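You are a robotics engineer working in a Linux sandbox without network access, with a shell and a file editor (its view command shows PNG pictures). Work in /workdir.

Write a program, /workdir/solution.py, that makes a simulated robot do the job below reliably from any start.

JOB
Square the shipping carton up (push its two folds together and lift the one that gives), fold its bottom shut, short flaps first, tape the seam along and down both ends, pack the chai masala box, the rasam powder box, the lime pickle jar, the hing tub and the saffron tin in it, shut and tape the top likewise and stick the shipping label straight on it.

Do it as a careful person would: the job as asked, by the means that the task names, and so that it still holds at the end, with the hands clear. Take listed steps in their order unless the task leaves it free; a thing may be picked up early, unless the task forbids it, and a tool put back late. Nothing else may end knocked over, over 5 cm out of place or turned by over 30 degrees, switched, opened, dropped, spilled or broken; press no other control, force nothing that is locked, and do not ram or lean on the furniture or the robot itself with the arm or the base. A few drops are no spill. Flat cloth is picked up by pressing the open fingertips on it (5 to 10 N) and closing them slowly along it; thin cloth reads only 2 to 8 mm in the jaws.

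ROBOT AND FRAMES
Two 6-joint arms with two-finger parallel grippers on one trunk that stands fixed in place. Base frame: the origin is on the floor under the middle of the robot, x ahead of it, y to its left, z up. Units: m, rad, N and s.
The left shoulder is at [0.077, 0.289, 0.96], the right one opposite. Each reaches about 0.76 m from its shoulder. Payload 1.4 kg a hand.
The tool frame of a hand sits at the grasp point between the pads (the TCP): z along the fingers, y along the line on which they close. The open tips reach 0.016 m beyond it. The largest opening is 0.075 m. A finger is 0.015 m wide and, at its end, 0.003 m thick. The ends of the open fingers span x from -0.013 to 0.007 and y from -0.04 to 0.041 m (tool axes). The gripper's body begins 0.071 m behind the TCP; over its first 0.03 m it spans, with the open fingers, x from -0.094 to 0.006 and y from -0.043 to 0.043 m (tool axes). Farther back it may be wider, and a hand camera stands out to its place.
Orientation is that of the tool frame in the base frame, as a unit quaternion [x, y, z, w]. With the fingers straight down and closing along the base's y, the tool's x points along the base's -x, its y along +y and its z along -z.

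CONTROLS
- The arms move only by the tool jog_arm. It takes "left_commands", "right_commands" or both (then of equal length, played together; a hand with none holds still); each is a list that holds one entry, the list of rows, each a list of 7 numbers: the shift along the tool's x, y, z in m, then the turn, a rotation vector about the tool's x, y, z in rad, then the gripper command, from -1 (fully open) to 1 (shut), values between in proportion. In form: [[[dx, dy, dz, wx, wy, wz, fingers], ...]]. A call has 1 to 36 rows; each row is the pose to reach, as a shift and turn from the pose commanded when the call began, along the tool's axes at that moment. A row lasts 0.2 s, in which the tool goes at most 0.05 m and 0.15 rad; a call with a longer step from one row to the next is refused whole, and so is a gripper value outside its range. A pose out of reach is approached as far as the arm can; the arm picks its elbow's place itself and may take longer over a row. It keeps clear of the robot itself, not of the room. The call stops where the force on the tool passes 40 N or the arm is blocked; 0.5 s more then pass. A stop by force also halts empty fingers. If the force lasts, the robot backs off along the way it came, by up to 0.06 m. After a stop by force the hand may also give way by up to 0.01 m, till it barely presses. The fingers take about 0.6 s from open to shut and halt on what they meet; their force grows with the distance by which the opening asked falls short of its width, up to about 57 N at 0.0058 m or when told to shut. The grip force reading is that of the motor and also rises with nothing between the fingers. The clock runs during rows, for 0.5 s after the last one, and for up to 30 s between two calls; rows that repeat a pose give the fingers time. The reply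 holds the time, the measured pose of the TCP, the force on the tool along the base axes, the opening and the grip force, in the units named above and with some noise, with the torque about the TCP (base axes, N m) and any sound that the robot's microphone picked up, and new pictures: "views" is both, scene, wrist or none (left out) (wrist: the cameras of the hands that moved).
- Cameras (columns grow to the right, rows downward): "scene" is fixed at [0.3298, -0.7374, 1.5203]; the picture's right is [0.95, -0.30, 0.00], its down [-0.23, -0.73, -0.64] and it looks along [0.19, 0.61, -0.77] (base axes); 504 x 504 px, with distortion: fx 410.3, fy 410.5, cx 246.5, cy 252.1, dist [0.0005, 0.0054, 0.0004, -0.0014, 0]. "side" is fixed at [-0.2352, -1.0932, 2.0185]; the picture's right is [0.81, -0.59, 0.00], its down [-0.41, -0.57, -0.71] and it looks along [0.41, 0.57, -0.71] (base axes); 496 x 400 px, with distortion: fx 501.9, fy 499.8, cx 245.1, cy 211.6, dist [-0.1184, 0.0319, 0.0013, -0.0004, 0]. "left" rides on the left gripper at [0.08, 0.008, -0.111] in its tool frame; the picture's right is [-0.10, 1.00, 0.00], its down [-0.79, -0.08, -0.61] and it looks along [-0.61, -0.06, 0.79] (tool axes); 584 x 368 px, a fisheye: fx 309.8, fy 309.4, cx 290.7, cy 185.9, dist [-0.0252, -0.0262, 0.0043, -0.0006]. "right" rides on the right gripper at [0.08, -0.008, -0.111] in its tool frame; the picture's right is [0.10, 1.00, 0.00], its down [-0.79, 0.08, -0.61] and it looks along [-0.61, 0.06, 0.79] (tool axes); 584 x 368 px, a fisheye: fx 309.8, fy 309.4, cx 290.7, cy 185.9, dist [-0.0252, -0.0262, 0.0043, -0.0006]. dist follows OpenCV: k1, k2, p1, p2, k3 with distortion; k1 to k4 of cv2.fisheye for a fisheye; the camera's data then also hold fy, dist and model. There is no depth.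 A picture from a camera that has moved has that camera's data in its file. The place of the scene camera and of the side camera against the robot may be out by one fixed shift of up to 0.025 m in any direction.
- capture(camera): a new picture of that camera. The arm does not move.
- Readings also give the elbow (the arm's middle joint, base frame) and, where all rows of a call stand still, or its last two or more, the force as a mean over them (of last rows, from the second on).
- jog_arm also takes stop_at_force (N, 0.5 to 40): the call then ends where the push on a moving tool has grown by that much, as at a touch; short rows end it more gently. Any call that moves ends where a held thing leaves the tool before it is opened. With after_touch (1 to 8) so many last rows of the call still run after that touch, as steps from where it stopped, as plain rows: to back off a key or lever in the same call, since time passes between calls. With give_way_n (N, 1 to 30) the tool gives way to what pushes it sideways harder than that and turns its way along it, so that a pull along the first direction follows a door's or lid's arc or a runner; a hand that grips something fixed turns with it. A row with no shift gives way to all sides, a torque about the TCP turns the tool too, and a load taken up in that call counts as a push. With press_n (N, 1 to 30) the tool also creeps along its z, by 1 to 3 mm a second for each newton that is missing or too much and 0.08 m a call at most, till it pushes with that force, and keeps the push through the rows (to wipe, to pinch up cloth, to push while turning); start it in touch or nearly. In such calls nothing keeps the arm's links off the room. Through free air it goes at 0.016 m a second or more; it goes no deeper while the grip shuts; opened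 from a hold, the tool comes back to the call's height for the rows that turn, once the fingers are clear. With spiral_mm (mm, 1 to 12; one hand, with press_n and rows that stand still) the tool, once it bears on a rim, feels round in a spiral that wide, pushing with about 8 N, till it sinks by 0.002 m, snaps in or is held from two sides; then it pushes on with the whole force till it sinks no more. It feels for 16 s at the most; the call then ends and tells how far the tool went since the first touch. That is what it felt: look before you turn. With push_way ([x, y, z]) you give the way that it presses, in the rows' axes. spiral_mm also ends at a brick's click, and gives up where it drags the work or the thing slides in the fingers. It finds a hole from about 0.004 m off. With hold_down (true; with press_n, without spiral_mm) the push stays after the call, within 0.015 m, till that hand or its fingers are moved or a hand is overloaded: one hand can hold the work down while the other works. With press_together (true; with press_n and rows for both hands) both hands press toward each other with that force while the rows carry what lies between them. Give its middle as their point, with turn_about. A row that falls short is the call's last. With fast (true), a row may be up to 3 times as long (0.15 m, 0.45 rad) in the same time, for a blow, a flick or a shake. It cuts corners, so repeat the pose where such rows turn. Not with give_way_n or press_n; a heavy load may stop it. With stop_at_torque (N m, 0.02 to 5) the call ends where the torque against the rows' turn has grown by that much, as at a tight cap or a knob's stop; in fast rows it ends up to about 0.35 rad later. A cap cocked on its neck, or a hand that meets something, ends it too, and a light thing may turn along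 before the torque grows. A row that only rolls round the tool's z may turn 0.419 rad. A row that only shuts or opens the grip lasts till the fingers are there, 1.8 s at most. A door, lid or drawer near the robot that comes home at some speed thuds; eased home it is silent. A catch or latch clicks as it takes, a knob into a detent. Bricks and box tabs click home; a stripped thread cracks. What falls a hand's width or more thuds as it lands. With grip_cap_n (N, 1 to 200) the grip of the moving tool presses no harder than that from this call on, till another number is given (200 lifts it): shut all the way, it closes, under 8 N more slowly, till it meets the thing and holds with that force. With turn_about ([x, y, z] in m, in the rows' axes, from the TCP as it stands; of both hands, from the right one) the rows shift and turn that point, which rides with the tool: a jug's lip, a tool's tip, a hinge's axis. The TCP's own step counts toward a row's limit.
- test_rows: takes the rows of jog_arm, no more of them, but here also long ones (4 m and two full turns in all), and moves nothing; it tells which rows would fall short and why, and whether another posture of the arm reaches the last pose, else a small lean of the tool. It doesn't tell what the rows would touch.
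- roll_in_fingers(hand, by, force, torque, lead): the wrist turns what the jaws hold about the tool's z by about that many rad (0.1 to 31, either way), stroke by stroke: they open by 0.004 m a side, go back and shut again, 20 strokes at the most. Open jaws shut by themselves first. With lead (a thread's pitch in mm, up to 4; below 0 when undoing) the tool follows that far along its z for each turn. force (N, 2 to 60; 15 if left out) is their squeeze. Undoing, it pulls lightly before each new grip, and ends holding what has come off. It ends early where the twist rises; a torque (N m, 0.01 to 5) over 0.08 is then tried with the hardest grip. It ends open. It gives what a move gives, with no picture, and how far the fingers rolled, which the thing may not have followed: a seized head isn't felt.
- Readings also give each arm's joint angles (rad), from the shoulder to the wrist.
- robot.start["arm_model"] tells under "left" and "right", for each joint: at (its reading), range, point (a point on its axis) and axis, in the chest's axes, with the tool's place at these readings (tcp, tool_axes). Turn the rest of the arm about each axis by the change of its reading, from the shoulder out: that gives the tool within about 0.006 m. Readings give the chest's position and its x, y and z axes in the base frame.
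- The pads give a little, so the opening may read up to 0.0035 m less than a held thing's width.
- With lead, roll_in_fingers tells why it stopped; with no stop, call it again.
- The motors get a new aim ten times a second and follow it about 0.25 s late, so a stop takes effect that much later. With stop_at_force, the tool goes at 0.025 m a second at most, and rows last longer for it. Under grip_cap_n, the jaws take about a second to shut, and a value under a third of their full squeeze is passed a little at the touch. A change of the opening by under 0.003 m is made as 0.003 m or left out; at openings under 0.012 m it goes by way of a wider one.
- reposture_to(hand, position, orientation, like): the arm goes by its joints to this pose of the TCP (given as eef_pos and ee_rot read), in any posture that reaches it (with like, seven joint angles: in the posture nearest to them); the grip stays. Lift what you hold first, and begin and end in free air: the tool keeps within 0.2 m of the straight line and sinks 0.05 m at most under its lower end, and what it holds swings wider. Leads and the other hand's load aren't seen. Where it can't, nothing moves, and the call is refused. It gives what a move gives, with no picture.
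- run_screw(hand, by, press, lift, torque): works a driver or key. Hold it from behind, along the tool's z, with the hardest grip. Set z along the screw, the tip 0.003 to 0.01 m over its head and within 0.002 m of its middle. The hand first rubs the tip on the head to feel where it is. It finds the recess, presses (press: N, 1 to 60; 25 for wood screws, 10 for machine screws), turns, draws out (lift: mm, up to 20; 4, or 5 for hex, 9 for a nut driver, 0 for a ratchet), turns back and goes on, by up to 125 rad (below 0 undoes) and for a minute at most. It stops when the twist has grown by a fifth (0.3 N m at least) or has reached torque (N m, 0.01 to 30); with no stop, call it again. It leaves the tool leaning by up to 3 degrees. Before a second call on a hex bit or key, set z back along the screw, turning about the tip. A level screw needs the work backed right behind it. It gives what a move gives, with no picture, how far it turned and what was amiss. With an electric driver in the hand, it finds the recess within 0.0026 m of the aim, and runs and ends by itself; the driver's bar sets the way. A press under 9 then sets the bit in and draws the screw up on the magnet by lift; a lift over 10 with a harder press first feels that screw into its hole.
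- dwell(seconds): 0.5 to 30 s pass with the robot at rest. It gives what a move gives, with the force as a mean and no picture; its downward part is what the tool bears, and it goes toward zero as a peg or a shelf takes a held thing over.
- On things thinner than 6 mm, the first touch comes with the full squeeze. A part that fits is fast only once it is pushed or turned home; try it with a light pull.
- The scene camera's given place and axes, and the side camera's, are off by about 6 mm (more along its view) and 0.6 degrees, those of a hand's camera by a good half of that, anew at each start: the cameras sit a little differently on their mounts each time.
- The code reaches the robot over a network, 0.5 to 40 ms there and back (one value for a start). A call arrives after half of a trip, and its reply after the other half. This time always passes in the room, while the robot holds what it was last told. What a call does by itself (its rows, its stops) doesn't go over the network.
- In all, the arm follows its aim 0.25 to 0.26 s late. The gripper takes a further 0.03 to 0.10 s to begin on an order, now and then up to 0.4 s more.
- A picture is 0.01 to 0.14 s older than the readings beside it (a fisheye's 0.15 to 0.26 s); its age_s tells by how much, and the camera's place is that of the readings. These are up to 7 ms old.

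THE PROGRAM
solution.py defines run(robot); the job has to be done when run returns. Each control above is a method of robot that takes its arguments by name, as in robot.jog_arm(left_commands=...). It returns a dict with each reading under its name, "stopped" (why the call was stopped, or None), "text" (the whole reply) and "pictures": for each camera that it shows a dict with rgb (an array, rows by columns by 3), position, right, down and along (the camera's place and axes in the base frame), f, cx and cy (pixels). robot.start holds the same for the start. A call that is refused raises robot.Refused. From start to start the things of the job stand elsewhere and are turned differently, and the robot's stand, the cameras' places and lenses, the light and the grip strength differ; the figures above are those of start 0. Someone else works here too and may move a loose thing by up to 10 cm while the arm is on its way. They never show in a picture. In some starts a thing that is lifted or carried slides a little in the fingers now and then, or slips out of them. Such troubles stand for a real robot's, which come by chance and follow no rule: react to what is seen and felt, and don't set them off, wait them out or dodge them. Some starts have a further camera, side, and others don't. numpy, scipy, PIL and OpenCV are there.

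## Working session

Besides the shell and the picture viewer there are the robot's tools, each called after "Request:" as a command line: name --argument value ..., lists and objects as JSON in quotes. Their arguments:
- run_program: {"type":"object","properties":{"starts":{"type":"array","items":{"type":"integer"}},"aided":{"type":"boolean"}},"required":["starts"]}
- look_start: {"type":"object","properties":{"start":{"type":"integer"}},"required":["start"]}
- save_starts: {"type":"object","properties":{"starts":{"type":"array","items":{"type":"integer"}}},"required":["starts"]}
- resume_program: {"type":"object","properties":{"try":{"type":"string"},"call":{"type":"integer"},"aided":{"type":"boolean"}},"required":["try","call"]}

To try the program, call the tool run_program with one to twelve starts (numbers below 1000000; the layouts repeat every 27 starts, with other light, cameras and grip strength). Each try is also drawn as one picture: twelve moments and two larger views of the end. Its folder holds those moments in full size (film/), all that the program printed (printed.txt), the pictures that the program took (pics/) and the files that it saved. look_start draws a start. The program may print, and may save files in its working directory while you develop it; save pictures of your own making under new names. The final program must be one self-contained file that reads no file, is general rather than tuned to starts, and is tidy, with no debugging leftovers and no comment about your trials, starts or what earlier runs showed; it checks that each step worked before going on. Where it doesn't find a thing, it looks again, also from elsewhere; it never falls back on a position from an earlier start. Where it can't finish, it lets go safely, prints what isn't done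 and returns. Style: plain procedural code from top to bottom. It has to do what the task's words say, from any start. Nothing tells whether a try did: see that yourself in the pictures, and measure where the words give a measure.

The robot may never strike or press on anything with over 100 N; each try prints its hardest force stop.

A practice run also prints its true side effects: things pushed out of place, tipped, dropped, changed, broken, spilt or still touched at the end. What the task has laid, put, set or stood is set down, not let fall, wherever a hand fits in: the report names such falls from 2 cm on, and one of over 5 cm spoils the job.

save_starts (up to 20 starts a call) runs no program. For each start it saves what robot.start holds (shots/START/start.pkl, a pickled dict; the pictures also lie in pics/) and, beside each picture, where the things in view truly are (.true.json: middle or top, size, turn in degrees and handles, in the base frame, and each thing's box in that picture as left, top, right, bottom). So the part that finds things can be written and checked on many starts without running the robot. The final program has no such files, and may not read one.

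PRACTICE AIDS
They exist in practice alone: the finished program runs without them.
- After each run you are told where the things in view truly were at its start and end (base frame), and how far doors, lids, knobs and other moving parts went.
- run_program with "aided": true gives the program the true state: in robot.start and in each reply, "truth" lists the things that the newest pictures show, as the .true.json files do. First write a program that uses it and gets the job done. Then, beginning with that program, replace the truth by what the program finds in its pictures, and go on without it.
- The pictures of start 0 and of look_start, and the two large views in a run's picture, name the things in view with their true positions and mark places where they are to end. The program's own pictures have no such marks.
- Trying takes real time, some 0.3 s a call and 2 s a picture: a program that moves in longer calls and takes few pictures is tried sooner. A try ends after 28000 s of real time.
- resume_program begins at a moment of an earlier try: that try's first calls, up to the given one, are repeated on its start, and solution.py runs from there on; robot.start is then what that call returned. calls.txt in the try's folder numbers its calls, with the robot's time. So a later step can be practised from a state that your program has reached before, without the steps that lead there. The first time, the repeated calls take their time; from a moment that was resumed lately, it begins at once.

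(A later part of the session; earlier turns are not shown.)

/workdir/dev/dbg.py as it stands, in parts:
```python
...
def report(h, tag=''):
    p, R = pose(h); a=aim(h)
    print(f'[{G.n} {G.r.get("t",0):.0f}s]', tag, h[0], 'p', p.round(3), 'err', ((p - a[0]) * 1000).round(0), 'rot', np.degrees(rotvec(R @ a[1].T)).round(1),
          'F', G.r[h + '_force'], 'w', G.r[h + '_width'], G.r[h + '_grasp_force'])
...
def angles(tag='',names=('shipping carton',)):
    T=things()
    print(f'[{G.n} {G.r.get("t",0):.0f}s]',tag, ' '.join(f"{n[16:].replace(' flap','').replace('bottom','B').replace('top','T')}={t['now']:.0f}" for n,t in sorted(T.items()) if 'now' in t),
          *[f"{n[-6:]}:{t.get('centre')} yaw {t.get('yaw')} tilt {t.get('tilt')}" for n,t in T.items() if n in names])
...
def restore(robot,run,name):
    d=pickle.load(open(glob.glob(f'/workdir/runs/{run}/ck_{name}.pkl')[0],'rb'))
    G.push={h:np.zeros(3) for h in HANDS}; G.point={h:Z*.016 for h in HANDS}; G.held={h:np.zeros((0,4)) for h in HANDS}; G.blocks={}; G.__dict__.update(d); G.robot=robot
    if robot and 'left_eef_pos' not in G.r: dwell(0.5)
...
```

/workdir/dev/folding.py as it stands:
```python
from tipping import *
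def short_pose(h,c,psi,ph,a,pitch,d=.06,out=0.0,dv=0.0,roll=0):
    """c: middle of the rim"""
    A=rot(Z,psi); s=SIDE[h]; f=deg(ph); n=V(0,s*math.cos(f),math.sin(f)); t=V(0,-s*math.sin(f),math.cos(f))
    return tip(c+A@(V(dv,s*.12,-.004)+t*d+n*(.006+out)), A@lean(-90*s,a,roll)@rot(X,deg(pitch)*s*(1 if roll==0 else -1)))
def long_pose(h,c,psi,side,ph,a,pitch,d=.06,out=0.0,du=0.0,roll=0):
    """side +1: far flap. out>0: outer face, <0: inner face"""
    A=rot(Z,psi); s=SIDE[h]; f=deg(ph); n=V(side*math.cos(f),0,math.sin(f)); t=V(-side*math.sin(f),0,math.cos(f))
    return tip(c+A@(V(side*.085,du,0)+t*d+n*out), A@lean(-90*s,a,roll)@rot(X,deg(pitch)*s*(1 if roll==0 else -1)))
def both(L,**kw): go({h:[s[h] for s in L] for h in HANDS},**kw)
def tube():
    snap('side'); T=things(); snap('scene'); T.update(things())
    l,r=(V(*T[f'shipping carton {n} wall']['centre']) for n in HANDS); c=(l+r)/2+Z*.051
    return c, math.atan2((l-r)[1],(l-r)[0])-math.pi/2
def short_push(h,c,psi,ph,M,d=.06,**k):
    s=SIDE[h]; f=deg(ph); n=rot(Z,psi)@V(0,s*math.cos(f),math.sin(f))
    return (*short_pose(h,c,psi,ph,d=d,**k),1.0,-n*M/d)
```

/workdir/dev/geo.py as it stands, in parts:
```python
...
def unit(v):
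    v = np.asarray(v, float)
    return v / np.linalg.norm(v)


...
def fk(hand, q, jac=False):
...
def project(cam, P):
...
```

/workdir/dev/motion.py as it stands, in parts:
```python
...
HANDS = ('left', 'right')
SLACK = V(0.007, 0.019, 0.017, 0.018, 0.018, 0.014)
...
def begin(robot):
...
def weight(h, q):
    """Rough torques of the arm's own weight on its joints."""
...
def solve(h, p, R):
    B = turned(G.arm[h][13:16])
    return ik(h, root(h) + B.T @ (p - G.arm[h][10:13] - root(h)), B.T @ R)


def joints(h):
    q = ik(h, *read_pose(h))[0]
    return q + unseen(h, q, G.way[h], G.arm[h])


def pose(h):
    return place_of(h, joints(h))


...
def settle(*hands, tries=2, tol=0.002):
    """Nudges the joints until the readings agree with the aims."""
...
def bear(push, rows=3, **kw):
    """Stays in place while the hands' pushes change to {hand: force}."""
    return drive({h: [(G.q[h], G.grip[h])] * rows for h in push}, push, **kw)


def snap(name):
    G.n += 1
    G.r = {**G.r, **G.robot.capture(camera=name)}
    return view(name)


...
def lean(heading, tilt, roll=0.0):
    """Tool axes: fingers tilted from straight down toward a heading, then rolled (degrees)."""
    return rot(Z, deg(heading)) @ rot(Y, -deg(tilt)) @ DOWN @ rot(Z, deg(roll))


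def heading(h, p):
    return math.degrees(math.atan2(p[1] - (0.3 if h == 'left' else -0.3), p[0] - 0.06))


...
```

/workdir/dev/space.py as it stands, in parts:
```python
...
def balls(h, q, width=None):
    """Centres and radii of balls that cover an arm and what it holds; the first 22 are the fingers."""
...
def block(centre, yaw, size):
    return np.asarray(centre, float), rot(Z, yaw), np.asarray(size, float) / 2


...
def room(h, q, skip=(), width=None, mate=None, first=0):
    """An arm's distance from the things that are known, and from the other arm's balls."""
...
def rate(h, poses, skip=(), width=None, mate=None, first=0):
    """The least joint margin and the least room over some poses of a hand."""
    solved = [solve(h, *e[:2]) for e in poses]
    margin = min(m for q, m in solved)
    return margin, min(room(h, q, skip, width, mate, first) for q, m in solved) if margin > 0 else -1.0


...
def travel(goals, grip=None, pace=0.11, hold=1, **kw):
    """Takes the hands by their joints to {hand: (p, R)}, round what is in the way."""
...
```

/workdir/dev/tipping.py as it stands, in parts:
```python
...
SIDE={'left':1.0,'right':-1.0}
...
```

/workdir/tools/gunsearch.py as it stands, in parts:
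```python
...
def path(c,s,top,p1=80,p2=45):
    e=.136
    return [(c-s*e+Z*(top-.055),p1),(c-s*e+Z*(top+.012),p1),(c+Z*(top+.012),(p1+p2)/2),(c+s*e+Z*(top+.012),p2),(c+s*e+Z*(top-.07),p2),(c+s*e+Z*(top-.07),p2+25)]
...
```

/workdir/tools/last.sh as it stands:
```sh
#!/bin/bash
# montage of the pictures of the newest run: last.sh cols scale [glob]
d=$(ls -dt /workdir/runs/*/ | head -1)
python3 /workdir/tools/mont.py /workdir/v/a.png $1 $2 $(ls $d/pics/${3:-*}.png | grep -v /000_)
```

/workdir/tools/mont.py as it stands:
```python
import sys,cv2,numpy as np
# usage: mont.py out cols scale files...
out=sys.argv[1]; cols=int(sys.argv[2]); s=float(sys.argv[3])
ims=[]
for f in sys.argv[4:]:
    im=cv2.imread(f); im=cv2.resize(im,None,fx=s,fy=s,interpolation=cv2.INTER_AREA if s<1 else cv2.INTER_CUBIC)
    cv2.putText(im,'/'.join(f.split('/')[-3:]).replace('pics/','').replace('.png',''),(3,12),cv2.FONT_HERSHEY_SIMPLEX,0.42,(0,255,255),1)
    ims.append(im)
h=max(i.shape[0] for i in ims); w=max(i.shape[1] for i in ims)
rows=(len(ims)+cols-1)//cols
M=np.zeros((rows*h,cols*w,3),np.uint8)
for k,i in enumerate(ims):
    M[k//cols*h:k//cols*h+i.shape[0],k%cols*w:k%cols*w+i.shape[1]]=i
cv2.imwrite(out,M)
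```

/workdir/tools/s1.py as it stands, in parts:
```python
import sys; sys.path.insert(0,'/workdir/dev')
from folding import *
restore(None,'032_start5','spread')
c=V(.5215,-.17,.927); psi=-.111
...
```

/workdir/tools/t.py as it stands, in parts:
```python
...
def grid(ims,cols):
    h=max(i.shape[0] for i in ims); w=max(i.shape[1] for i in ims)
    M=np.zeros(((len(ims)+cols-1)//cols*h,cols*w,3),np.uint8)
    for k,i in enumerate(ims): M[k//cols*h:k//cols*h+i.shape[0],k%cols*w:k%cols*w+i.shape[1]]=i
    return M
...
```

```bash
cd /workdir; head -12 runs/033_start5/printed.txt; tools/last.sh 4 0.75 '*scene'
```

```text
[61 167s] 30 back B=-8 back wall=92 front B=1 front T=-0 left B=-1 left wall=88 right B=0 right wall=88 carton:[0.42, -0.067, 0.876] yaw -112.0 tilt 90
[61 167s]  l p [ 0.499 -0.082  0.969] err [-16. -19. -20.] rot [-0.5  3.3 -3.4] F [-8.4, 5.5, -2.3] w 0.0 45.3
[61 167s]  r p [ 0.506 -0.255  0.981] err [-10.  20.  -8.] rot [2.9 2.6 2.2] F [4.8, -2.7, 0.9] w 0.0 43.9
[62 168s] 60 back B=-8 back wall=90 front B=1 left B=8 left wall=90 right B=2 right T=0 right wall=90 carton:[0.421, -0.067, 0.876] yaw -112.0 tilt 90
[62 168s]  l p [ 0.507 -0.088  0.956] err [ -6.  -0. -13.] rot [ 2.2  1.9 -0.7] F [-6.6, 7.2, 3.8] w 0.0 45.7
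[62 168s]  r p [ 0.505 -0.245  0.96 ] err [-13.   6. -10.] rot [0.7 3.6 0.4] F [0.6, -2.3, 2.7] w 0.0 43.5
[63 170s] 90 back B=-8 back wall=89 front B=1 left B=27 left wall=91 right B=8 right T=0 right wall=91 carton:[0.421, -0.067, 0.876] yaw -112.0 tilt 90
[63 170s]  l p [ 0.512 -0.084  0.923] err [  0.  15. -17.] rot [4.2 1.6 1.3] F [1.9, 0.9, 8.8] w 0.0 44.9
[63 170s]  r p [ 0.504 -0.245  0.926] err [-15.  -5. -14.] rot [-0.4  4.6 -1.3] F [-1.8, -2.5, 5.1] w 0.0 43.3
[64 172s] free back B=-8 back T=1 back wall=83 front B=1 left B=10 left wall=97 right B=1 right wall=97 carton:[0.418, -0.085, 0.876] yaw -109.0 tilt 90
[64 172s]  l p [ 0.515 -0.088  0.995] err [  2.  -2. -14.] rot [ 0.7  1.3 -0.3] F [-6.9, 5.2, -3.0] w 0.0 45.0
[64 172s]  r p [ 0.518 -0.25   1.01 ] err [0. 2. 0.] rot [ 0.1 -0.2 -0.3] F [1.3, 1.4, -3.5] w 0.0 43.7
```

View /workdir/v/a.png

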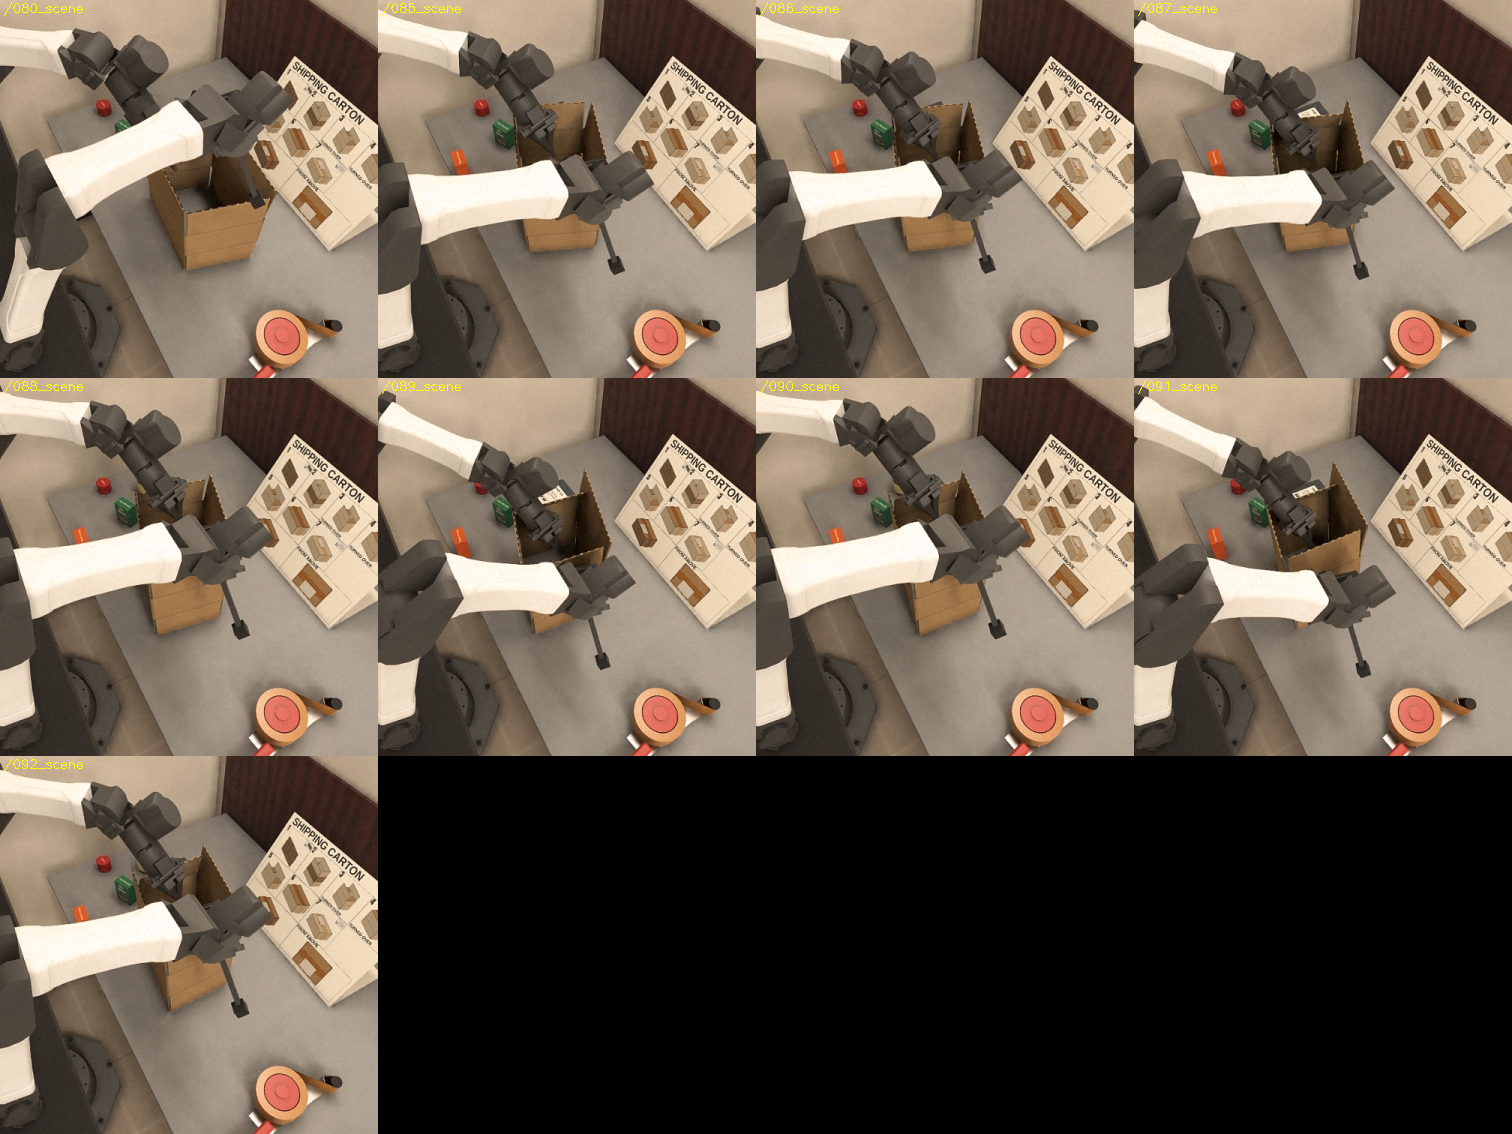

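```bash
cd /workdir; tail -16 runs/033_start5/calls.txt | cut -c1-150; cat tools/drawballs.py; cat > solution.py <<'E'
import sys; sys.path.insert(0, '/workdir/dev')
from folding import *
def mark(tag):
    ims=[]
    for n in ('scene','side'):
        cam=snap(n); im=cv2.resize(cam['rgb'][...,::-1],None,fx=3,fy=3,interpolation=cv2.INTER_CUBIC)
        for h in HANDS:
            p,R=pose(h); px=(project(cam,p+R@V(0,0,.016))+.5)*3-.5
            cv2.circle(im,tuple(px.astype(int)),4,(0,255,0),1)
        m=(project(cam,V(.5,-.12,.93))*3).astype(int); ims.append(im[m[1]-270:m[1]+270,m[0]-270:m[0]+270])
    cv2.imwrite(f'm_{G.n:03d}.png',np.hstack(ims)); angles(tag)
    for h in HANDS: report(h)
def run(robot):
    restore(robot,'032_start5','spread')
    c=V(.5215,-.17,.927); psi=-.111
    at=lambda ph,M=.3,**k:{h:short_push(h,c,psi,ph,M,a=42,pitch=-22,dv=-.012*SIDE[h],**k) for h in HANDS}
    mark('0')
    travel(at(0,0,out=.04),grip=1.0); mark('a'); both([at(0,0,out=.012)],step=.01); settle(*HANDS); mark('b')
    both([at(0,0),at(5,.15)],step=.01); mark('c')
E
```

```text
55 158.9 s capture
56 158.9 s capture
57 161.9 s jog_arm
58 163.0 s jog_arm
59 164.0 s jog_arm
60 164.9 s jog_arm
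61 166.9 s jog_arm
62 168.2 s jog_arm
63 169.7 s jog_arm
64 172.1 s jog_arm
65 175.2 s jog_arm
66 178.2 s jog_arm
67 181.8 s jog_arm
68 184.9 s jog_arm
69 190.4 s dwell
70 190.5 s capture
from t import *
from dbg import *
import time
restore(None,'028_start5','stand')
ims=[]
for run,name,f in (('028_start5','stand','068_scene'),('028_start5','stand','069_side'),('023_start5','gun','047_scene'),('021_start5','sq',None)):
    restore(None,run,name)
    f=f or sorted(glob.glob(f'/workdir/runs/{run}/pics/*side.png'))[-1][:-4].split('/')[-1]
    cam=loadcam(f'/workdir/runs/{run}/pics/{f}'); cam['p'],cam['R']=G.fixed[f[4:]]; im=big(cam)
    for h in HANDS:
        P,r=balls(h,joints(h),G.r[h+'_width']); px=(project(cam,P)+.5)*2; d=(P-cam['p'])@cam['R'][:,2]
        for p,rr,dd in zip(px,r,d): cv2.circle(im,(int(p[0]),int(p[1])),int(rr/dd*cam['f'][0]*2),(0,255,0),1)
    ims.append(im)
cv2.imwrite('/workdir/v/a.png',grid(ims,2))
world5(); t=time.time()
for i in range(200): room('left',G.q['left'])
print((time.time()-t)/200)
```

Request:
resume_program --try "032_start5" --call 56 --aided true

```text
start 5: the program ran to its end; ended at 166 s after 13 calls; force stops 0; side effects: none; picture: runs/034_start5/film.png
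truly, at the start (base frame, m): shipping carton middle [0.478, -0.105, 0.742], turned -90.0 degrees; chai masala box middle [0.479, 0.19, 0.777], turned -68.0 degrees; shipping carton inside top [0.433, -0.105, 0.828], turned -90.0 degrees; rasam powder box middle [0.333, 0.112, 0.777], turned 81.0 degrees; lime pickle jar middle [0.588, 0.282, 0.775], turned -138.0 degrees; hing tub middle [0.658, 0.027, 0.771], turned -71.0 degrees; saffron tin middle [0.469, 0.352, 0.758], turned 96.0 degrees; shipping label middle [0.603, 0.14, 0.815], turned -90.0 degrees; shipping carton left bottom flap middle [0.388, -0.07, 0.749], turned to 0.0 degrees (shut 90.0, open 0.0); shipping carton front bottom flap middle [0.384, -0.105, 0.742], turned to 0.0 degrees (shut 90.0, open 0.0); shipping carton left wall middle [0.478, -0.07, 0.749], turned to 2.0 degrees (shut 90.0, open 0.0); shipping carton back bottom flap middle [0.384, -0.275, 0.752], turned to 0.0 degrees (shut 90.0, open 0.0); shipping carton right bottom flap middle [0.388, -0.31, 0.745], turned to -0.0 degrees (shut 90.0, open 0.0); shipping carton back wall middle [0.478, -0.275, 0.752], turned to 178.0 degrees (shut 90.0, open 0.0); label feeder middle [0.629, 0.14, 0.777], turned -90.0 degrees; shipping carton left top flap middle [0.568, -0.07, 0.749], turned to 0.0 degrees (shut 90.0, open 0.0)
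truly, at the end (base frame, m): shipping carton middle [0.416, -0.065, 0.876], turned -113.0 degrees; chai masala box middle [0.479, 0.19, 0.777], turned -68.0 degrees; shipping carton inside top [0.496, -0.099, 0.921], turned -113.0 degrees; rasam powder box middle [0.322, 0.137, 0.777], turned 82.0 degrees; hing tub middle [0.658, 0.027, 0.771], turned -71.0 degrees; saffron tin middle [0.469, 0.352, 0.758], turned 96.0 degrees; shipping carton left bottom flap middle [0.543, 0.01, 0.966], turned to -1.5 degrees (shut 90.0, open 0.0); shipping carton front bottom flap middle [0.417, -0.065, 0.97], turned to 1.1 degrees (shut 90.0, open 0.0); shipping carton right bottom flap middle [0.446, -0.214, 0.966], turned to -0.0 degrees (shut 90.0, open 0.0); shipping carton back bottom flap middle [0.578, -0.143, 0.97], turned to -8.2 degrees (shut 90.0, open 0.0); shipping carton left wall middle [0.543, 0.009, 0.876], turned to 87.2 degrees (shut 90.0, open 0.0); shipping carton right wall middle [0.446, -0.214, 0.876], turned to 87.2 degrees (shut 90.0, open 0.0); shipping carton back wall middle [0.572, -0.14, 0.876], turned to 92.8 degrees (shut 90.0, open 0.0); shipping carton left top flap middle [0.543, 0.009, 0.787], turned to -0.0 degrees (shut 90.0, open 0.0); shipping carton front top flap middle [0.416, -0.064, 0.783], turned to -0.1 degrees (shut 90.0, open 0.0); shipping carton right top flap middle [0.446, -0.214, 0.787], turned to 0.5 degrees (shut 90.0, open 0.0)
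truly, parts that move: shipping carton left bottom flap turns from 90 (shut) to 0 (open) degrees: 0 at the start, -2 to 0 on the way, -1.5 at the end; shipping carton front bottom flap turns from 90 (shut) to 0 (open) degrees: 0 at the start, -0.1 to 3.3 on the way, 1.1 at the end; shipping carton left wall turns from 90 (shut) to 0 (open) degrees: 2 at the start, 2 to 87.2 on the way, 87.2 at the end; shipping carton back bottom flap turns from 90 (shut) to 0 (open) degrees: 0 at the start, -8.3 to 0 on the way, -8.2 at the end; shipping carton right bottom flap turns from 90 (shut) to 0 (open) degrees: -0 at the start, -0 to -0 on the way, -0 at the end; shipping carton back wall turns from 90 (shut) to 0 (open) degrees: 178 at the start, 92.8 to 178 on the way, 92.8 at the end; shipping carton left top flap turns from 90 (shut) to 0 (open) degrees: 0 at the start, 0 to 0 on the way, -0 at the end; shipping carton right wall turns from 90 (shut) to 0 (open) degrees: 79.2 at the start, 79.2 to 87.2 on the way, 87.2 at the end
[58 159s] 0 back B=-8 back T=1 back wall=101 front B=-0 front T=-0 left B=0 left T=-0 left wall=79 right B=-0 right T=0 right wall=79 carton:[0.438, -0.145, 0.876] yaw -96.0 tilt 90
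[58 159s]  l p [ 0.452 -0.161  1.025] err [  4.  -5. -32.] rot [1.2 3.9 0.3] F [-4.7, 4.1, -2.0] w 0.0 45.1
[58 159s]  r p [ 0.569 -0.188  1.07 ] err [ 4. -2. 13.] rot [ 0.5 -2.7  0.3] F [-8.0, -0.3, -4.7] w 0.0 44.0
[61 162s] a back B=-8 back T=2 back wall=101 front B=3 front T=-0 left B=-2 left T=-0 left wall=79 right B=-0 right wall=79 carton:[0.42, -0.041, 0.876] yaw -112.0 tilt 90
[61 162s]  l p [0.516 0.007 0.979] err [ -7.   0. -15.] rot [-0.2  3.9  1.4] F [1.5, 1.4, 7.1] w 0.0 45.0
[61 162s]  r p [ 0.508 -0.345  1.002] err [-0.  0.  8.] rot [-0.3 -1.5  0.2] F [4.7, -3.0, 2.0] w 0.0 43.5
[66 165s] b back B=-8 back T=2 back wall=93 front B=1 front T=-0 left B=-2 left T=-0 left wall=87 right B=-0 right T=0 right wall=87 carton:[0.416, -0.065, 0.876] yaw -113.0 tilt 90
[66 165s]  l p [ 0.517 -0.022  0.988] err [-3. -1. -7.] rot [ 0.5  0.9 -0.3] F [-4.5, 2.3, -3.6] w 0.0 45.5
[66 165s]  r p [ 0.51  -0.318  0.995] err [-1. -1.  1.] rot [ 0.  -0.1 -0.4] F [-3.8, 0.9, -1.9] w 0.0 43.7
[69 166s] c back B=-8 back T=2 back wall=93 front B=1 front T=-0 left B=-2 left T=-0 left wall=87 right B=-0 right T=0 right wall=87 carton:[0.416, -0.065, 0.876] yaw -113.0 tilt 90
[69 166s]  l p [ 0.511 -0.049  0.985] err [ -7. -11. -10.] rot [ 0.2  1.3 -2. ] F [-8.3, 4.8, -2.2] w 0.0 45.5
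[69 166s]  r p [ 0.511 -0.291  0.995] err [-2.  9.  0.] rot [ 0.7 -0.2  0.9] F [6.1, -2.7, 1.9] w 0.0 43.6
```

```bash
cd /workdir; cat > solution.py <<'E'
import sys; sys.path.insert(0, '/workdir/dev')
from folding import *
def run(robot):
    begin(robot); rng=np.random.default_rng(1)
    G.blocks['table']=block((.6,-.2,.79),0,(.66,1.25,.08)); G.blocks['wall']=block((.5,.46,1),0,(2,.1,2)); G.blocks['poster']=block((.8,-.3,.9),0,(.34,.6,.4)); G.blocks['stand']=block((0,0,.83),0,(.26,.9,.1))
    def pick(h):
        while True:
            p=V(rng.uniform(.3,.58),rng.uniform(.0,.2) if h=='left' else rng.uniform(-.55,-.25),rng.uniform(.88,1.1))
            R=lean(heading(h,p)+rng.uniform(-60,60),rng.uniform(10,70),rng.uniform(-90,90)); m,g=rate(h,[(p,R)])
            if m>.35 and g>.04: return p,R
    for i in range(22):
        while True:
            goals={h:pick(h) for h in HANDS}
            if room('left',solve('left',*goals['left'])[0],G.blocks,0,balls('right',solve('right',*goals['right'])[0],0))>.08: break
        travel(goals,grip=1.0,hold=0)
        if i%3==0: bear({h:np.zeros(3) for h in HANDS},rows=5)
        for size in (.02,.006,.02):
            go({h:[(aim(h)[0]+unit(rng.normal(size=3))*size,aim(h)[1])] for h in HANDS},step=.01)
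E
```

```text
(no output)
```

Request:
run_program --starts '[5,1,14]' --aided true

```text
start 5: the program ran to its end; ended at 159 s after 96 calls; force stops 0; side effects: none; picture: runs/035_start5/film.png
truly, at the start (base frame, m): shipping carton middle [0.478, -0.105, 0.742], turned -90.0 degrees; chai masala box middle [0.479, 0.19, 0.777], turned -68.0 degrees; shipping carton inside top [0.433, -0.105, 0.828], turned -90.0 degrees; rasam powder box middle [0.333, 0.112, 0.777], turned 81.0 degrees; lime pickle jar middle [0.588, 0.282, 0.775], turned -138.0 degrees; hing tub middle [0.658, 0.027, 0.771], turned -71.0 degrees; saffron tin middle [0.469, 0.352, 0.758], turned 96.0 degrees; shipping label middle [0.603, 0.14, 0.815], turned -90.0 degrees; shipping carton left bottom flap middle [0.388, -0.07, 0.749], turned to 0.0 degrees (shut 90.0, open 0.0); shipping carton front bottom flap middle [0.384, -0.105, 0.742], turned to 0.0 degrees (shut 90.0, open 0.0); shipping carton left wall middle [0.478, -0.07, 0.749], turned to 2.0 degrees (shut 90.0, open 0.0); shipping carton back bottom flap middle [0.384, -0.275, 0.752], turned to 0.0 degrees (shut 90.0, open 0.0); shipping carton right bottom flap middle [0.388, -0.31, 0.745], turned to -0.0 degrees (shut 90.0, open 0.0); shipping carton back wall middle [0.478, -0.275, 0.752], turned to 178.0 degrees (shut 90.0, open 0.0); label feeder middle [0.629, 0.14, 0.777], turned -90.0 degrees; shipping carton left top flap middle [0.568, -0.07, 0.749], turned to 0.0 degrees (shut 90.0, open 0.0)
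truly, at the end (base frame, m): shipping carton middle [0.478, -0.105, 0.742], turned -90.0 degrees; chai masala box middle [0.479, 0.19, 0.777], turned -68.0 degrees; shipping carton inside top [0.433, -0.105, 0.828], turned -90.0 degrees; rasam powder box middle [0.333, 0.112, 0.777], turned 81.0 degrees; lime pickle jar middle [0.588, 0.282, 0.775], turned -138.0 degrees; hing tub middle [0.658, 0.027, 0.771], turned -71.0 degrees; saffron tin middle [0.469, 0.352, 0.758], turned 96.0 degrees; shipping label middle [0.603, 0.14, 0.815], turned -90.0 degrees; red tape gun middle [0.487, -0.526, 0.769], turned 10.0 degrees; shipping carton left bottom flap middle [0.388, -0.07, 0.749], turned to 0.0 degrees (shut 90.0, open 0.0); shipping carton front bottom flap middle [0.384, -0.105, 0.742], turned to 0.0 degrees (shut 90.0, open 0.0); shipping carton right top flap middle [0.568, -0.31, 0.745], turned to -0.0 degrees (shut 90.0, open 0.0); shipping carton right wall middle [0.478, -0.31, 0.745], turned to 2.0 degrees (shut 90.0, open 0.0); shipping carton left wall middle [0.478, -0.07, 0.749], turned to 2.0 degrees (shut 90.0, open 0.0); shipping carton back top flap middle [0.572, -0.275, 0.752], turned to 0.0 degrees (shut 90.0, open 0.0); shipping carton back wall middle [0.478, -0.275, 0.752], turned to 178.0 degrees (shut 90.0, open 0.0)
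truly, parts that move: shipping carton left bottom flap turns from 90 (shut) to 0 (open) degrees: 0 at the start, 0 to 0 on the way, 0 at the end; shipping carton front bottom flap turns from 90 (shut) to 0 (open) degrees: 0 at the start, 0 to 0 on the way, 0 at the end; shipping carton left wall turns from 90 (shut) to 0 (open) degrees: 2 at the start, 2 to 2 on the way, 2 at the end; shipping carton back bottom flap turns from 90 (shut) to 0 (open) degrees: 0 at the start, 0 to 0 on the way, 0 at the end; shipping carton right bottom flap turns from 90 (shut) to 0 (open) degrees: -0 at the start, -0 to -0 on the way, -0 at the end; shipping carton back wall turns from 90 (shut) to 0 (open) degrees: 178 at the start, 178 to 178 on the way, 178 at the end; shipping carton left top flap turns from 90 (shut) to 0 (open) degrees: 0 at the start, 0 to 0 on the way, 0 at the end; shipping carton right top flap turns from 90 (shut) to 0 (open) degrees: -0 at the start, -0 to -0 on the way, -0 at the end

start 1: the program ran to its end; ended at 161 s after 96 calls; force stops 0; side effects: none; picture: runs/035_start1/film.png
truly, at the start (base frame, m): chai masala box middle [0.359, -0.049, 0.777], turned -123.0 degrees; shipping carton inside top [0.501, -0.173, 0.828], turned -92.0 degrees; rasam powder box middle [0.432, 0.228, 0.777], turned 178.0 degrees; lime pickle jar middle [0.512, 0.034, 0.775], turned 79.0 degrees; hing tub middle [0.434, 0.069, 0.771], turned 72.0 degrees; saffron tin middle [0.459, 0.151, 0.758], turned -93.0 degrees; shipping label middle [0.598, 0.054, 0.815], turned -99.0 degrees; shipping carton left bottom flap middle [0.457, -0.137, 0.749], turned to 0.0 degrees (shut 90.0, open 0.0); shipping carton front bottom flap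 middle [0.452, -0.172, 0.742], turned to 0.0 degrees (shut 90.0, open 0.0); shipping carton back bottom flap middle [0.446, -0.342, 0.752], turned to 0.0 degrees (shut 90.0, open 0.0); shipping carton left wall middle [0.547, -0.14, 0.749], turned to 2.0 degrees (shut 90.0, open 0.0); shipping carton right bottom flap middle [0.449, -0.377, 0.745], turned to -0.0 degrees (shut 90.0, open 0.0); shipping carton back wall middle [0.54, -0.345, 0.752], turned to 178.0 degrees (shut 90.0, open 0.0); label feeder middle [0.623, 0.05, 0.777], turned -99.0 degrees; shipping carton right wall middle [0.539, -0.38, 0.745], turned to 2.0 degrees (shut 90.0, open 0.0); shipping carton left top flap middle [0.637, -0.143, 0.749], turned to 0.0 degrees (shut 90.0, open 0.0)
truly, at the end (base frame, m): chai masala box middle [0.359, -0.049, 0.777], turned -123.0 degrees; shipping carton inside top [0.501, -0.173, 0.828], turned -92.0 degrees; rasam powder box middle [0.432, 0.228, 0.777], turned 178.0 degrees; lime pickle jar middle [0.512, 0.034, 0.775], turned 79.0 degrees; hing tub middle [0.434, 0.069, 0.771], turned 72.0 degrees; saffron tin middle [0.459, 0.151, 0.758], turned -93.0 degrees; shipping label middle [0.598, 0.054, 0.815], turned -99.0 degrees; shipping carton right wall middle [0.539, -0.38, 0.745], turned to 2.0 degrees (shut 90.0, open 0.0); red tape gun middle [0.516, -0.582, 0.769], turned 21.0 degrees; shipping carton back wall middle [0.54, -0.345, 0.752], turned to 178.0 degrees (shut 90.0, open 0.0); shipping carton right bottom flap middle [0.449, -0.377, 0.745], turned to -0.0 degrees (shut 90.0, open 0.0); shipping carton right top flap middle [0.629, -0.383, 0.745], turned to -0.0 degrees (shut 90.0, open 0.0); shipping carton back bottom flap middle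 [0.446, -0.342, 0.752], turned to 0.0 degrees (shut 90.0, open 0.0); shipping carton back top flap middle [0.634, -0.348, 0.752], turned to 0.0 degrees (shut 90.0, open 0.0); shipping carton left bottom flap middle [0.457, -0.137, 0.749], turned to 0.0 degrees (shut 90.0, open 0.0); shipping carton front bottom flap middle [0.452, -0.172, 0.742], turned to 0.0 degrees (shut 90.0, open 0.0)
truly, parts that move: shipping carton left bottom flap turns from 90 (shut) to 0 (open) degrees: 0 at the start, 0 to 0 on the way, 0 at the end; shipping carton front bottom flap turns from 90 (shut) to 0 (open) degrees: 0 at the start, 0 to 0 on the way, 0 at the end; shipping carton back bottom flap turns from 90 (shut) to 0 (open) degrees: 0 at the start, 0 to 0 on the way, 0 at the end; shipping carton left wall turns from 90 (shut) to 0 (open) degrees: 2 at the start, 2 to 2 on the way, 2 at the end; shipping carton right bottom flap turns from 90 (shut) to 0 (open) degrees: -0 at the start, -0 to -0 on the way, -0 at the end; shipping carton back wall turns from 90 (shut) to 0 (open) degrees: 178 at the start, 178 to 178 on the way, 178 at the end; shipping carton right wall turns from 90 (shut) to 0 (open) degrees: 2 at the start, 2 to 2 on the way, 2 at the end; shipping carton left top flap turns from 90 (shut) to 0 (open) degrees: 0 at the start, 0 to 0 on the way, 0 at the end

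start 14: the program ran to its end; ended at 158 s after 96 calls; force stops 0; side effects: none; picture: runs/035_start14/film.png
truly, at the start (base frame, m): shipping carton middle [0.501, -0.128, 0.742], turned -69.0 degrees; chai masala box middle [0.513, 0.136, 0.777], turned -131.0 degrees; shipping carton inside top [0.46, -0.145, 0.828], turned -69.0 degrees; rasam powder box middle [0.493, 0.216, 0.777], turned -45.0 degrees; lime pickle jar middle [0.409, 0.297, 0.775], turned -75.0 degrees; hing tub middle [0.593, 0.341, 0.771], turned -174.0 degrees; saffron tin middle [0.524, 0.302, 0.758], turned -107.0 degrees; shipping label middle [0.693, 0.138, 0.815], turned -110.0 degrees; shipping carton left bottom flap middle [0.405, -0.128, 0.749], turned to 0.0 degrees (shut 90.0, open 0.0); shipping carton front bottom flap middle [0.414, -0.162, 0.742], turned to 0.0 degrees (shut 90.0, open 0.0); shipping carton left wall middle [0.488, -0.096, 0.749], turned to 2.0 degrees (shut 90.0, open 0.0); shipping carton left top flap middle [0.572, -0.063, 0.749], turned to 0.0 degrees (shut 90.0, open 0.0); shipping carton back bottom flap middle [0.475, -0.321, 0.752], turned to 0.0 degrees (shut 90.0, open 0.0); shipping carton front top flap middle [0.589, -0.095, 0.742], turned to 0.0 degrees (shut 90.0, open 0.0); shipping carton back wall middle [0.563, -0.287, 0.752], turned to 178.0 degrees (shut 90.0, open 0.0)
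truly, at the end (base frame, m): shipping carton middle [0.501, -0.128, 0.742], turned -69.0 degrees; chai masala box middle [0.513, 0.136, 0.777], turned -131.0 degrees; shipping carton inside top [0.46, -0.145, 0.828], turned -69.0 degrees; rasam powder box middle [0.493, 0.216, 0.777], turned -45.0 degrees; lime pickle jar middle [0.409, 0.297, 0.775], turned -75.0 degrees; hing tub middle [0.593, 0.341, 0.771], turned -174.0 degrees; saffron tin middle [0.524, 0.302, 0.758], turned -107.0 degrees; shipping label middle [0.693, 0.138, 0.815], turned -110.0 degrees; red tape gun middle [0.534, -0.564, 0.769], turned 14.0 degrees; shipping carton right bottom flap middle [0.492, -0.352, 0.745], turned to -0.0 degrees (shut 90.0, open 0.0); shipping carton back bottom flap middle [0.475, -0.321, 0.752], turned to 0.0 degrees (shut 90.0, open 0.0); shipping carton back wall middle [0.563, -0.287, 0.752], turned to 178.0 degrees (shut 90.0, open 0.0); shipping carton left bottom flap middle [0.405, -0.128, 0.749], turned to 0.0 degrees (shut 90.0, open 0.0); shipping carton left wall middle [0.488, -0.096, 0.749], turned to 2.0 degrees (shut 90.0, open 0.0); shipping carton front bottom flap middle [0.414, -0.162, 0.742], turned to 0.0 degrees (shut 90.0, open 0.0); shipping carton back top flap middle [0.65, -0.253, 0.752], turned to 0.0 degrees (shut 90.0, open 0.0)
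truly, parts that move: shipping carton left bottom flap turns from 90 (shut) to 0 (open) degrees: 0 at the start, 0 to 0 on the way, 0 at the end; shipping carton front bottom flap turns from 90 (shut) to 0 (open) degrees: 0 at the start, 0 to 0 on the way, 0 at the end; shipping carton left wall turns from 90 (shut) to 0 (open) degrees: 2 at the start, 2 to 2 on the way, 2 at the end; shipping carton left top flap turns from 90 (shut) to 0 (open) degrees: 0 at the start, 0 to 0 on the way, 0 at the end; shipping carton back bottom flap turns from 90 (shut) to 0 (open) degrees: 0 at the start, 0 to 0 on the way, 0 at the end; shipping carton front top flap turns from 90 (shut) to 0 (open) degrees: 0 at the start, 0 to 0 on the way, 0 at the end; shipping carton back wall turns from 90 (shut) to 0 (open) degrees: 178 at the start, 178 to 178 on the way, 178 at the end; shipping carton back top flap turns from 90 (shut) to 0 (open) degrees: 0 at the start, 0 to 0 on the way, 0 at the end
```

```bash
cd /workdir; cat > tools/jl.py <<'E'
from t import *
from motion import *
import matplotlib; matplotlib.use('Agg'); import matplotlib.pyplot as plt
fig,ax=plt.subplots(3,6,figsize=(20,10))
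for r,s in enumerate((5,1,14)):
    L=[eval(l) for l in open(f'/workdir/runs/035_start{s}/joints.log')]
    for h,mk in (('left','o'),('right','x')):
        D=[l for l in L if l[1]==h]
        q,way,cmd,rd=(np.array([d[i] for d in D]) for i in (2,3,4,5))
        w=np.array([weight(h,x) for x in q]); dq=np.vstack([np.zeros(6),np.diff(q,axis=0)])
        for j in range(6):
            ax[r,j].scatter(np.sign(dq[:,j])*np.sqrt(np.abs(dq[:,j])),(rd-cmd)[:,j]*1000,c=w[:,j] if j in(1,2,3,4) else 'k',marker=mk,s=14,cmap='jet'); ax[r,j].grid(True)
plt.tight_layout(); plt.savefig('/workdir/v/a.png',dpi=75)
E
cd tools; python3 jl.py
```

```text
Traceback (most recent call last):
  File "/workdir/tools/jl.py", line 3, in <module>
    import matplotlib; matplotlib.use('Agg'); import matplotlib.pyplot as plt
    ^^^^^^^^^^^^^^^^^
ModuleNotFoundError: No module named 'matplotlib'
```

View /workdir/v/a.png

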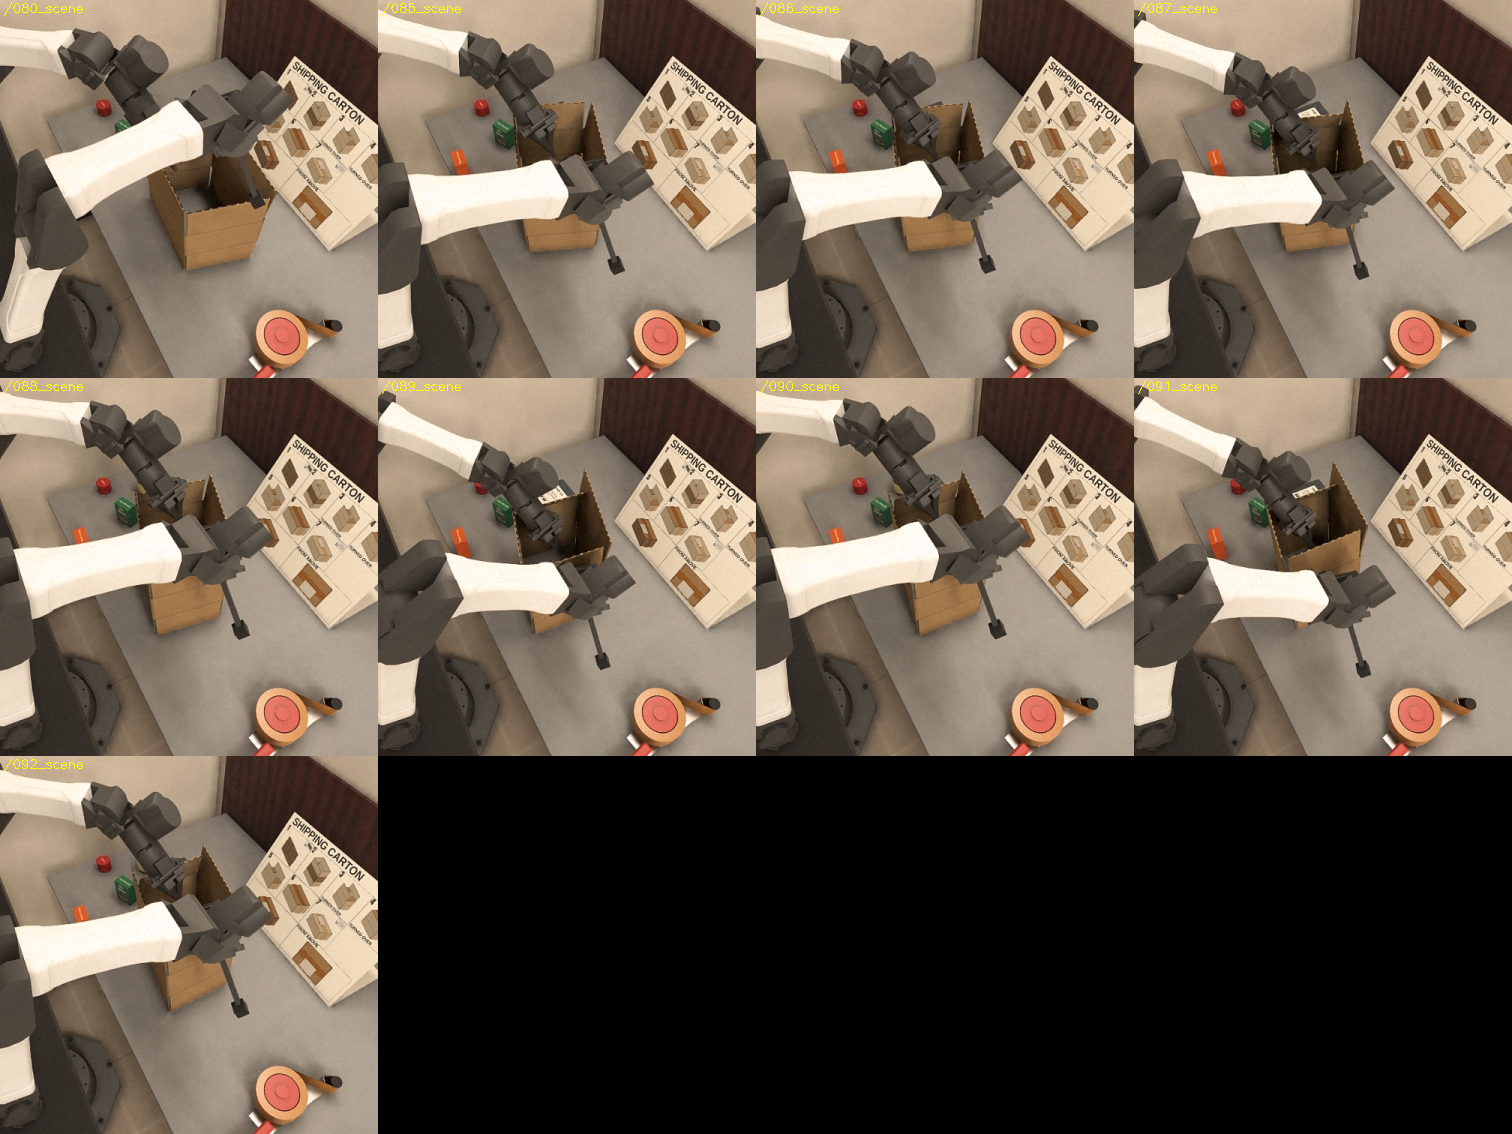

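```bash
cd /workdir; cat > tools/jl.py <<'E'
from t import *
from motion import *
np.set_printoptions(precision=1)
for r,s in enumerate((5,1,14)):
    L=[eval(l) for l in open(f'/workdir/runs/035_start{s}/joints.log')]
    for h in HANDS:
        D=[l for l in L if l[1]==h]
        q,way,cmd,rd=(np.array([d[i] for d in D]) for i in (2,3,4,5))
        w=np.array([weight(h,x) for x in q]); e=(rd-cmd)*1000
        out=[];res=[];res0=[]
        E=np.zeros_like(e)
        for j in range(6):
            A=np.column_stack([np.ones(len(q)),way[:,j]]+([w[:,j],np.abs(w[:,j])*way[:,j]] if j in(1,2,3,4) else []))
            x=np.linalg.lstsq(A,e[:,j],rcond=None)[0]; E[:,j]=e[:,j]-A@x
            out.append(f'{x} {np.std(E[:,j]):.1f}/{np.sqrt(np.mean((e[:,j]+SLACK[j]*1000*way[:,j])**2)):.1f}')
        J=[fk(h,x,True)[2][:3] for x in q]
        p0=np.array([j@(x+SLACK*1000*wy) for j,x,wy in zip(J,e,way)]); p1=np.array([j@x for j,x in zip(J,E)])
        print(s,h[0],' | '.join(out)); print('     mm now',p0.mean(0),p0.std(0),np.abs(p0).max(0),'fit',p1.std(0),np.abs(p1).max(0))
E
cd tools; python3 jl.py
```

```text
5 l [ 0.1 -5.7] 2.6/2.9 | [ -1.6  -4.1   4.3 -18.8] 4.1/6.7 | [17.  -8.3 -9.5 -7.5] 6.8/7.8 | [  8.2 -17.6  -5.4  -5.4] 7.2/9.3 | [ -0.5 -13.    7.4 -24.4] 5.7/6.4 | [ -0.6 -17. ] 6.5/7.1
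     mm now [-1.4  0.7 -2.6] [1.6 1.6 3. ] [ 4.6  5.3 17. ] fit [1.4 1.3 2.1] [4.  4.9 8.5]
5 r [-2.  -8.9] 3.6/4.6 | [  3.8  -3.5  -1.  -20.3] 4.8/7.7 | [ 3.8 -4.4  0.4 -9.6] 6.9/8.3 | [ -6.  -13.6   7.5  -8.6] 9.4/10.2 | [ -1.4 -17.1  16.6  -9. ] 5.9/7.7 | [ -0.7 -19.5] 6.3/8.3
     mm now [-1.1 -0.2 -2.4] [1.8 1.5 2.5] [7.3 3.8 9.4] fit [1.8 1.4 1.9] [5.8 3.7 5.1]
1 l [ 0.8 -5.7] 2.4/2.9 | [ -3.    1.3   6.8 -23.6] 4.5/7.4 | [ 16.3  -1.5  -9.1 -11.6] 6.2/7.2 | [  2.3  -8.7  -0.7 -12.7] 7.6/8.4 | [  2.  -11.7   6.2 -24.8] 5.5/7.0 | [ -0.2 -15.5] 6.5/6.7
     mm now [-0.9  0.6 -2.7] [1.4 1.3 2.9] [ 3.9  3.8 15.8] fit [1.2 1.1 2.4] [3.9 3.  6.7]
1 r [ 0.2 -6.6] 3.8/3.8 | [  1.9  -6.5   3.7 -17. ] 4.3/7.4 | [  3.8 -15.9  -2.3  -0.8] 5.4/5.5 | [  1.6 -17.3   0.5  -9.6] 8.9/11.4 | [  0.7 -17.5   9.2 -11.1] 5.1/6.0 | [  0.6 -14.8] 6.6/6.7
     mm now [-0.5  0.1 -2.1] [2.  1.3 2.6] [4.9 4.6 9.8] fit [1.6 1.2 1.7] [4.8 3.6 5.2]
14 l [ 0.6 -6.3] 2.0/2.2 | [ -0.7  -4.2   4.3 -17.8] 3.1/6.0 | [ -2.4 -12.4   2.6  -4.4] 4.8/5.3 | [  4.1 -13.   -0.8  -9.2] 7.0/8.5 | [  1.7 -15.8  12.3 -21.9] 5.5/6.9 | [ -0.  -17.4] 6.0/6.8
     mm now [-0.7  0.4 -2.3] [1.3 1.4 2.5] [ 3.8  4.8 15.3] fit [1.2 1.2 1.7] [3.4 4.1 6.2]
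14 r [-0.  -5.6] 2.6/2.9 | [  3.7  -7.1   0.7 -16.5] 3.5/6.6 | [  2.  -12.7  -0.2  -4.4] 4.2/4.9 | [ -3.4 -17.2   5.9  -8.3] 7.6/9.9 | [ -0.8 -13.6   9.6 -20.7] 6.1/7.3 | [ -0.2 -18.3] 6.2/7.5
     mm now [-0.5  0.3 -2.1] [1.6 1.3 2.4] [6.6 5.4 9.3] fit [1.4 1.1 1.5] [5.1 4.2 4.7]
```

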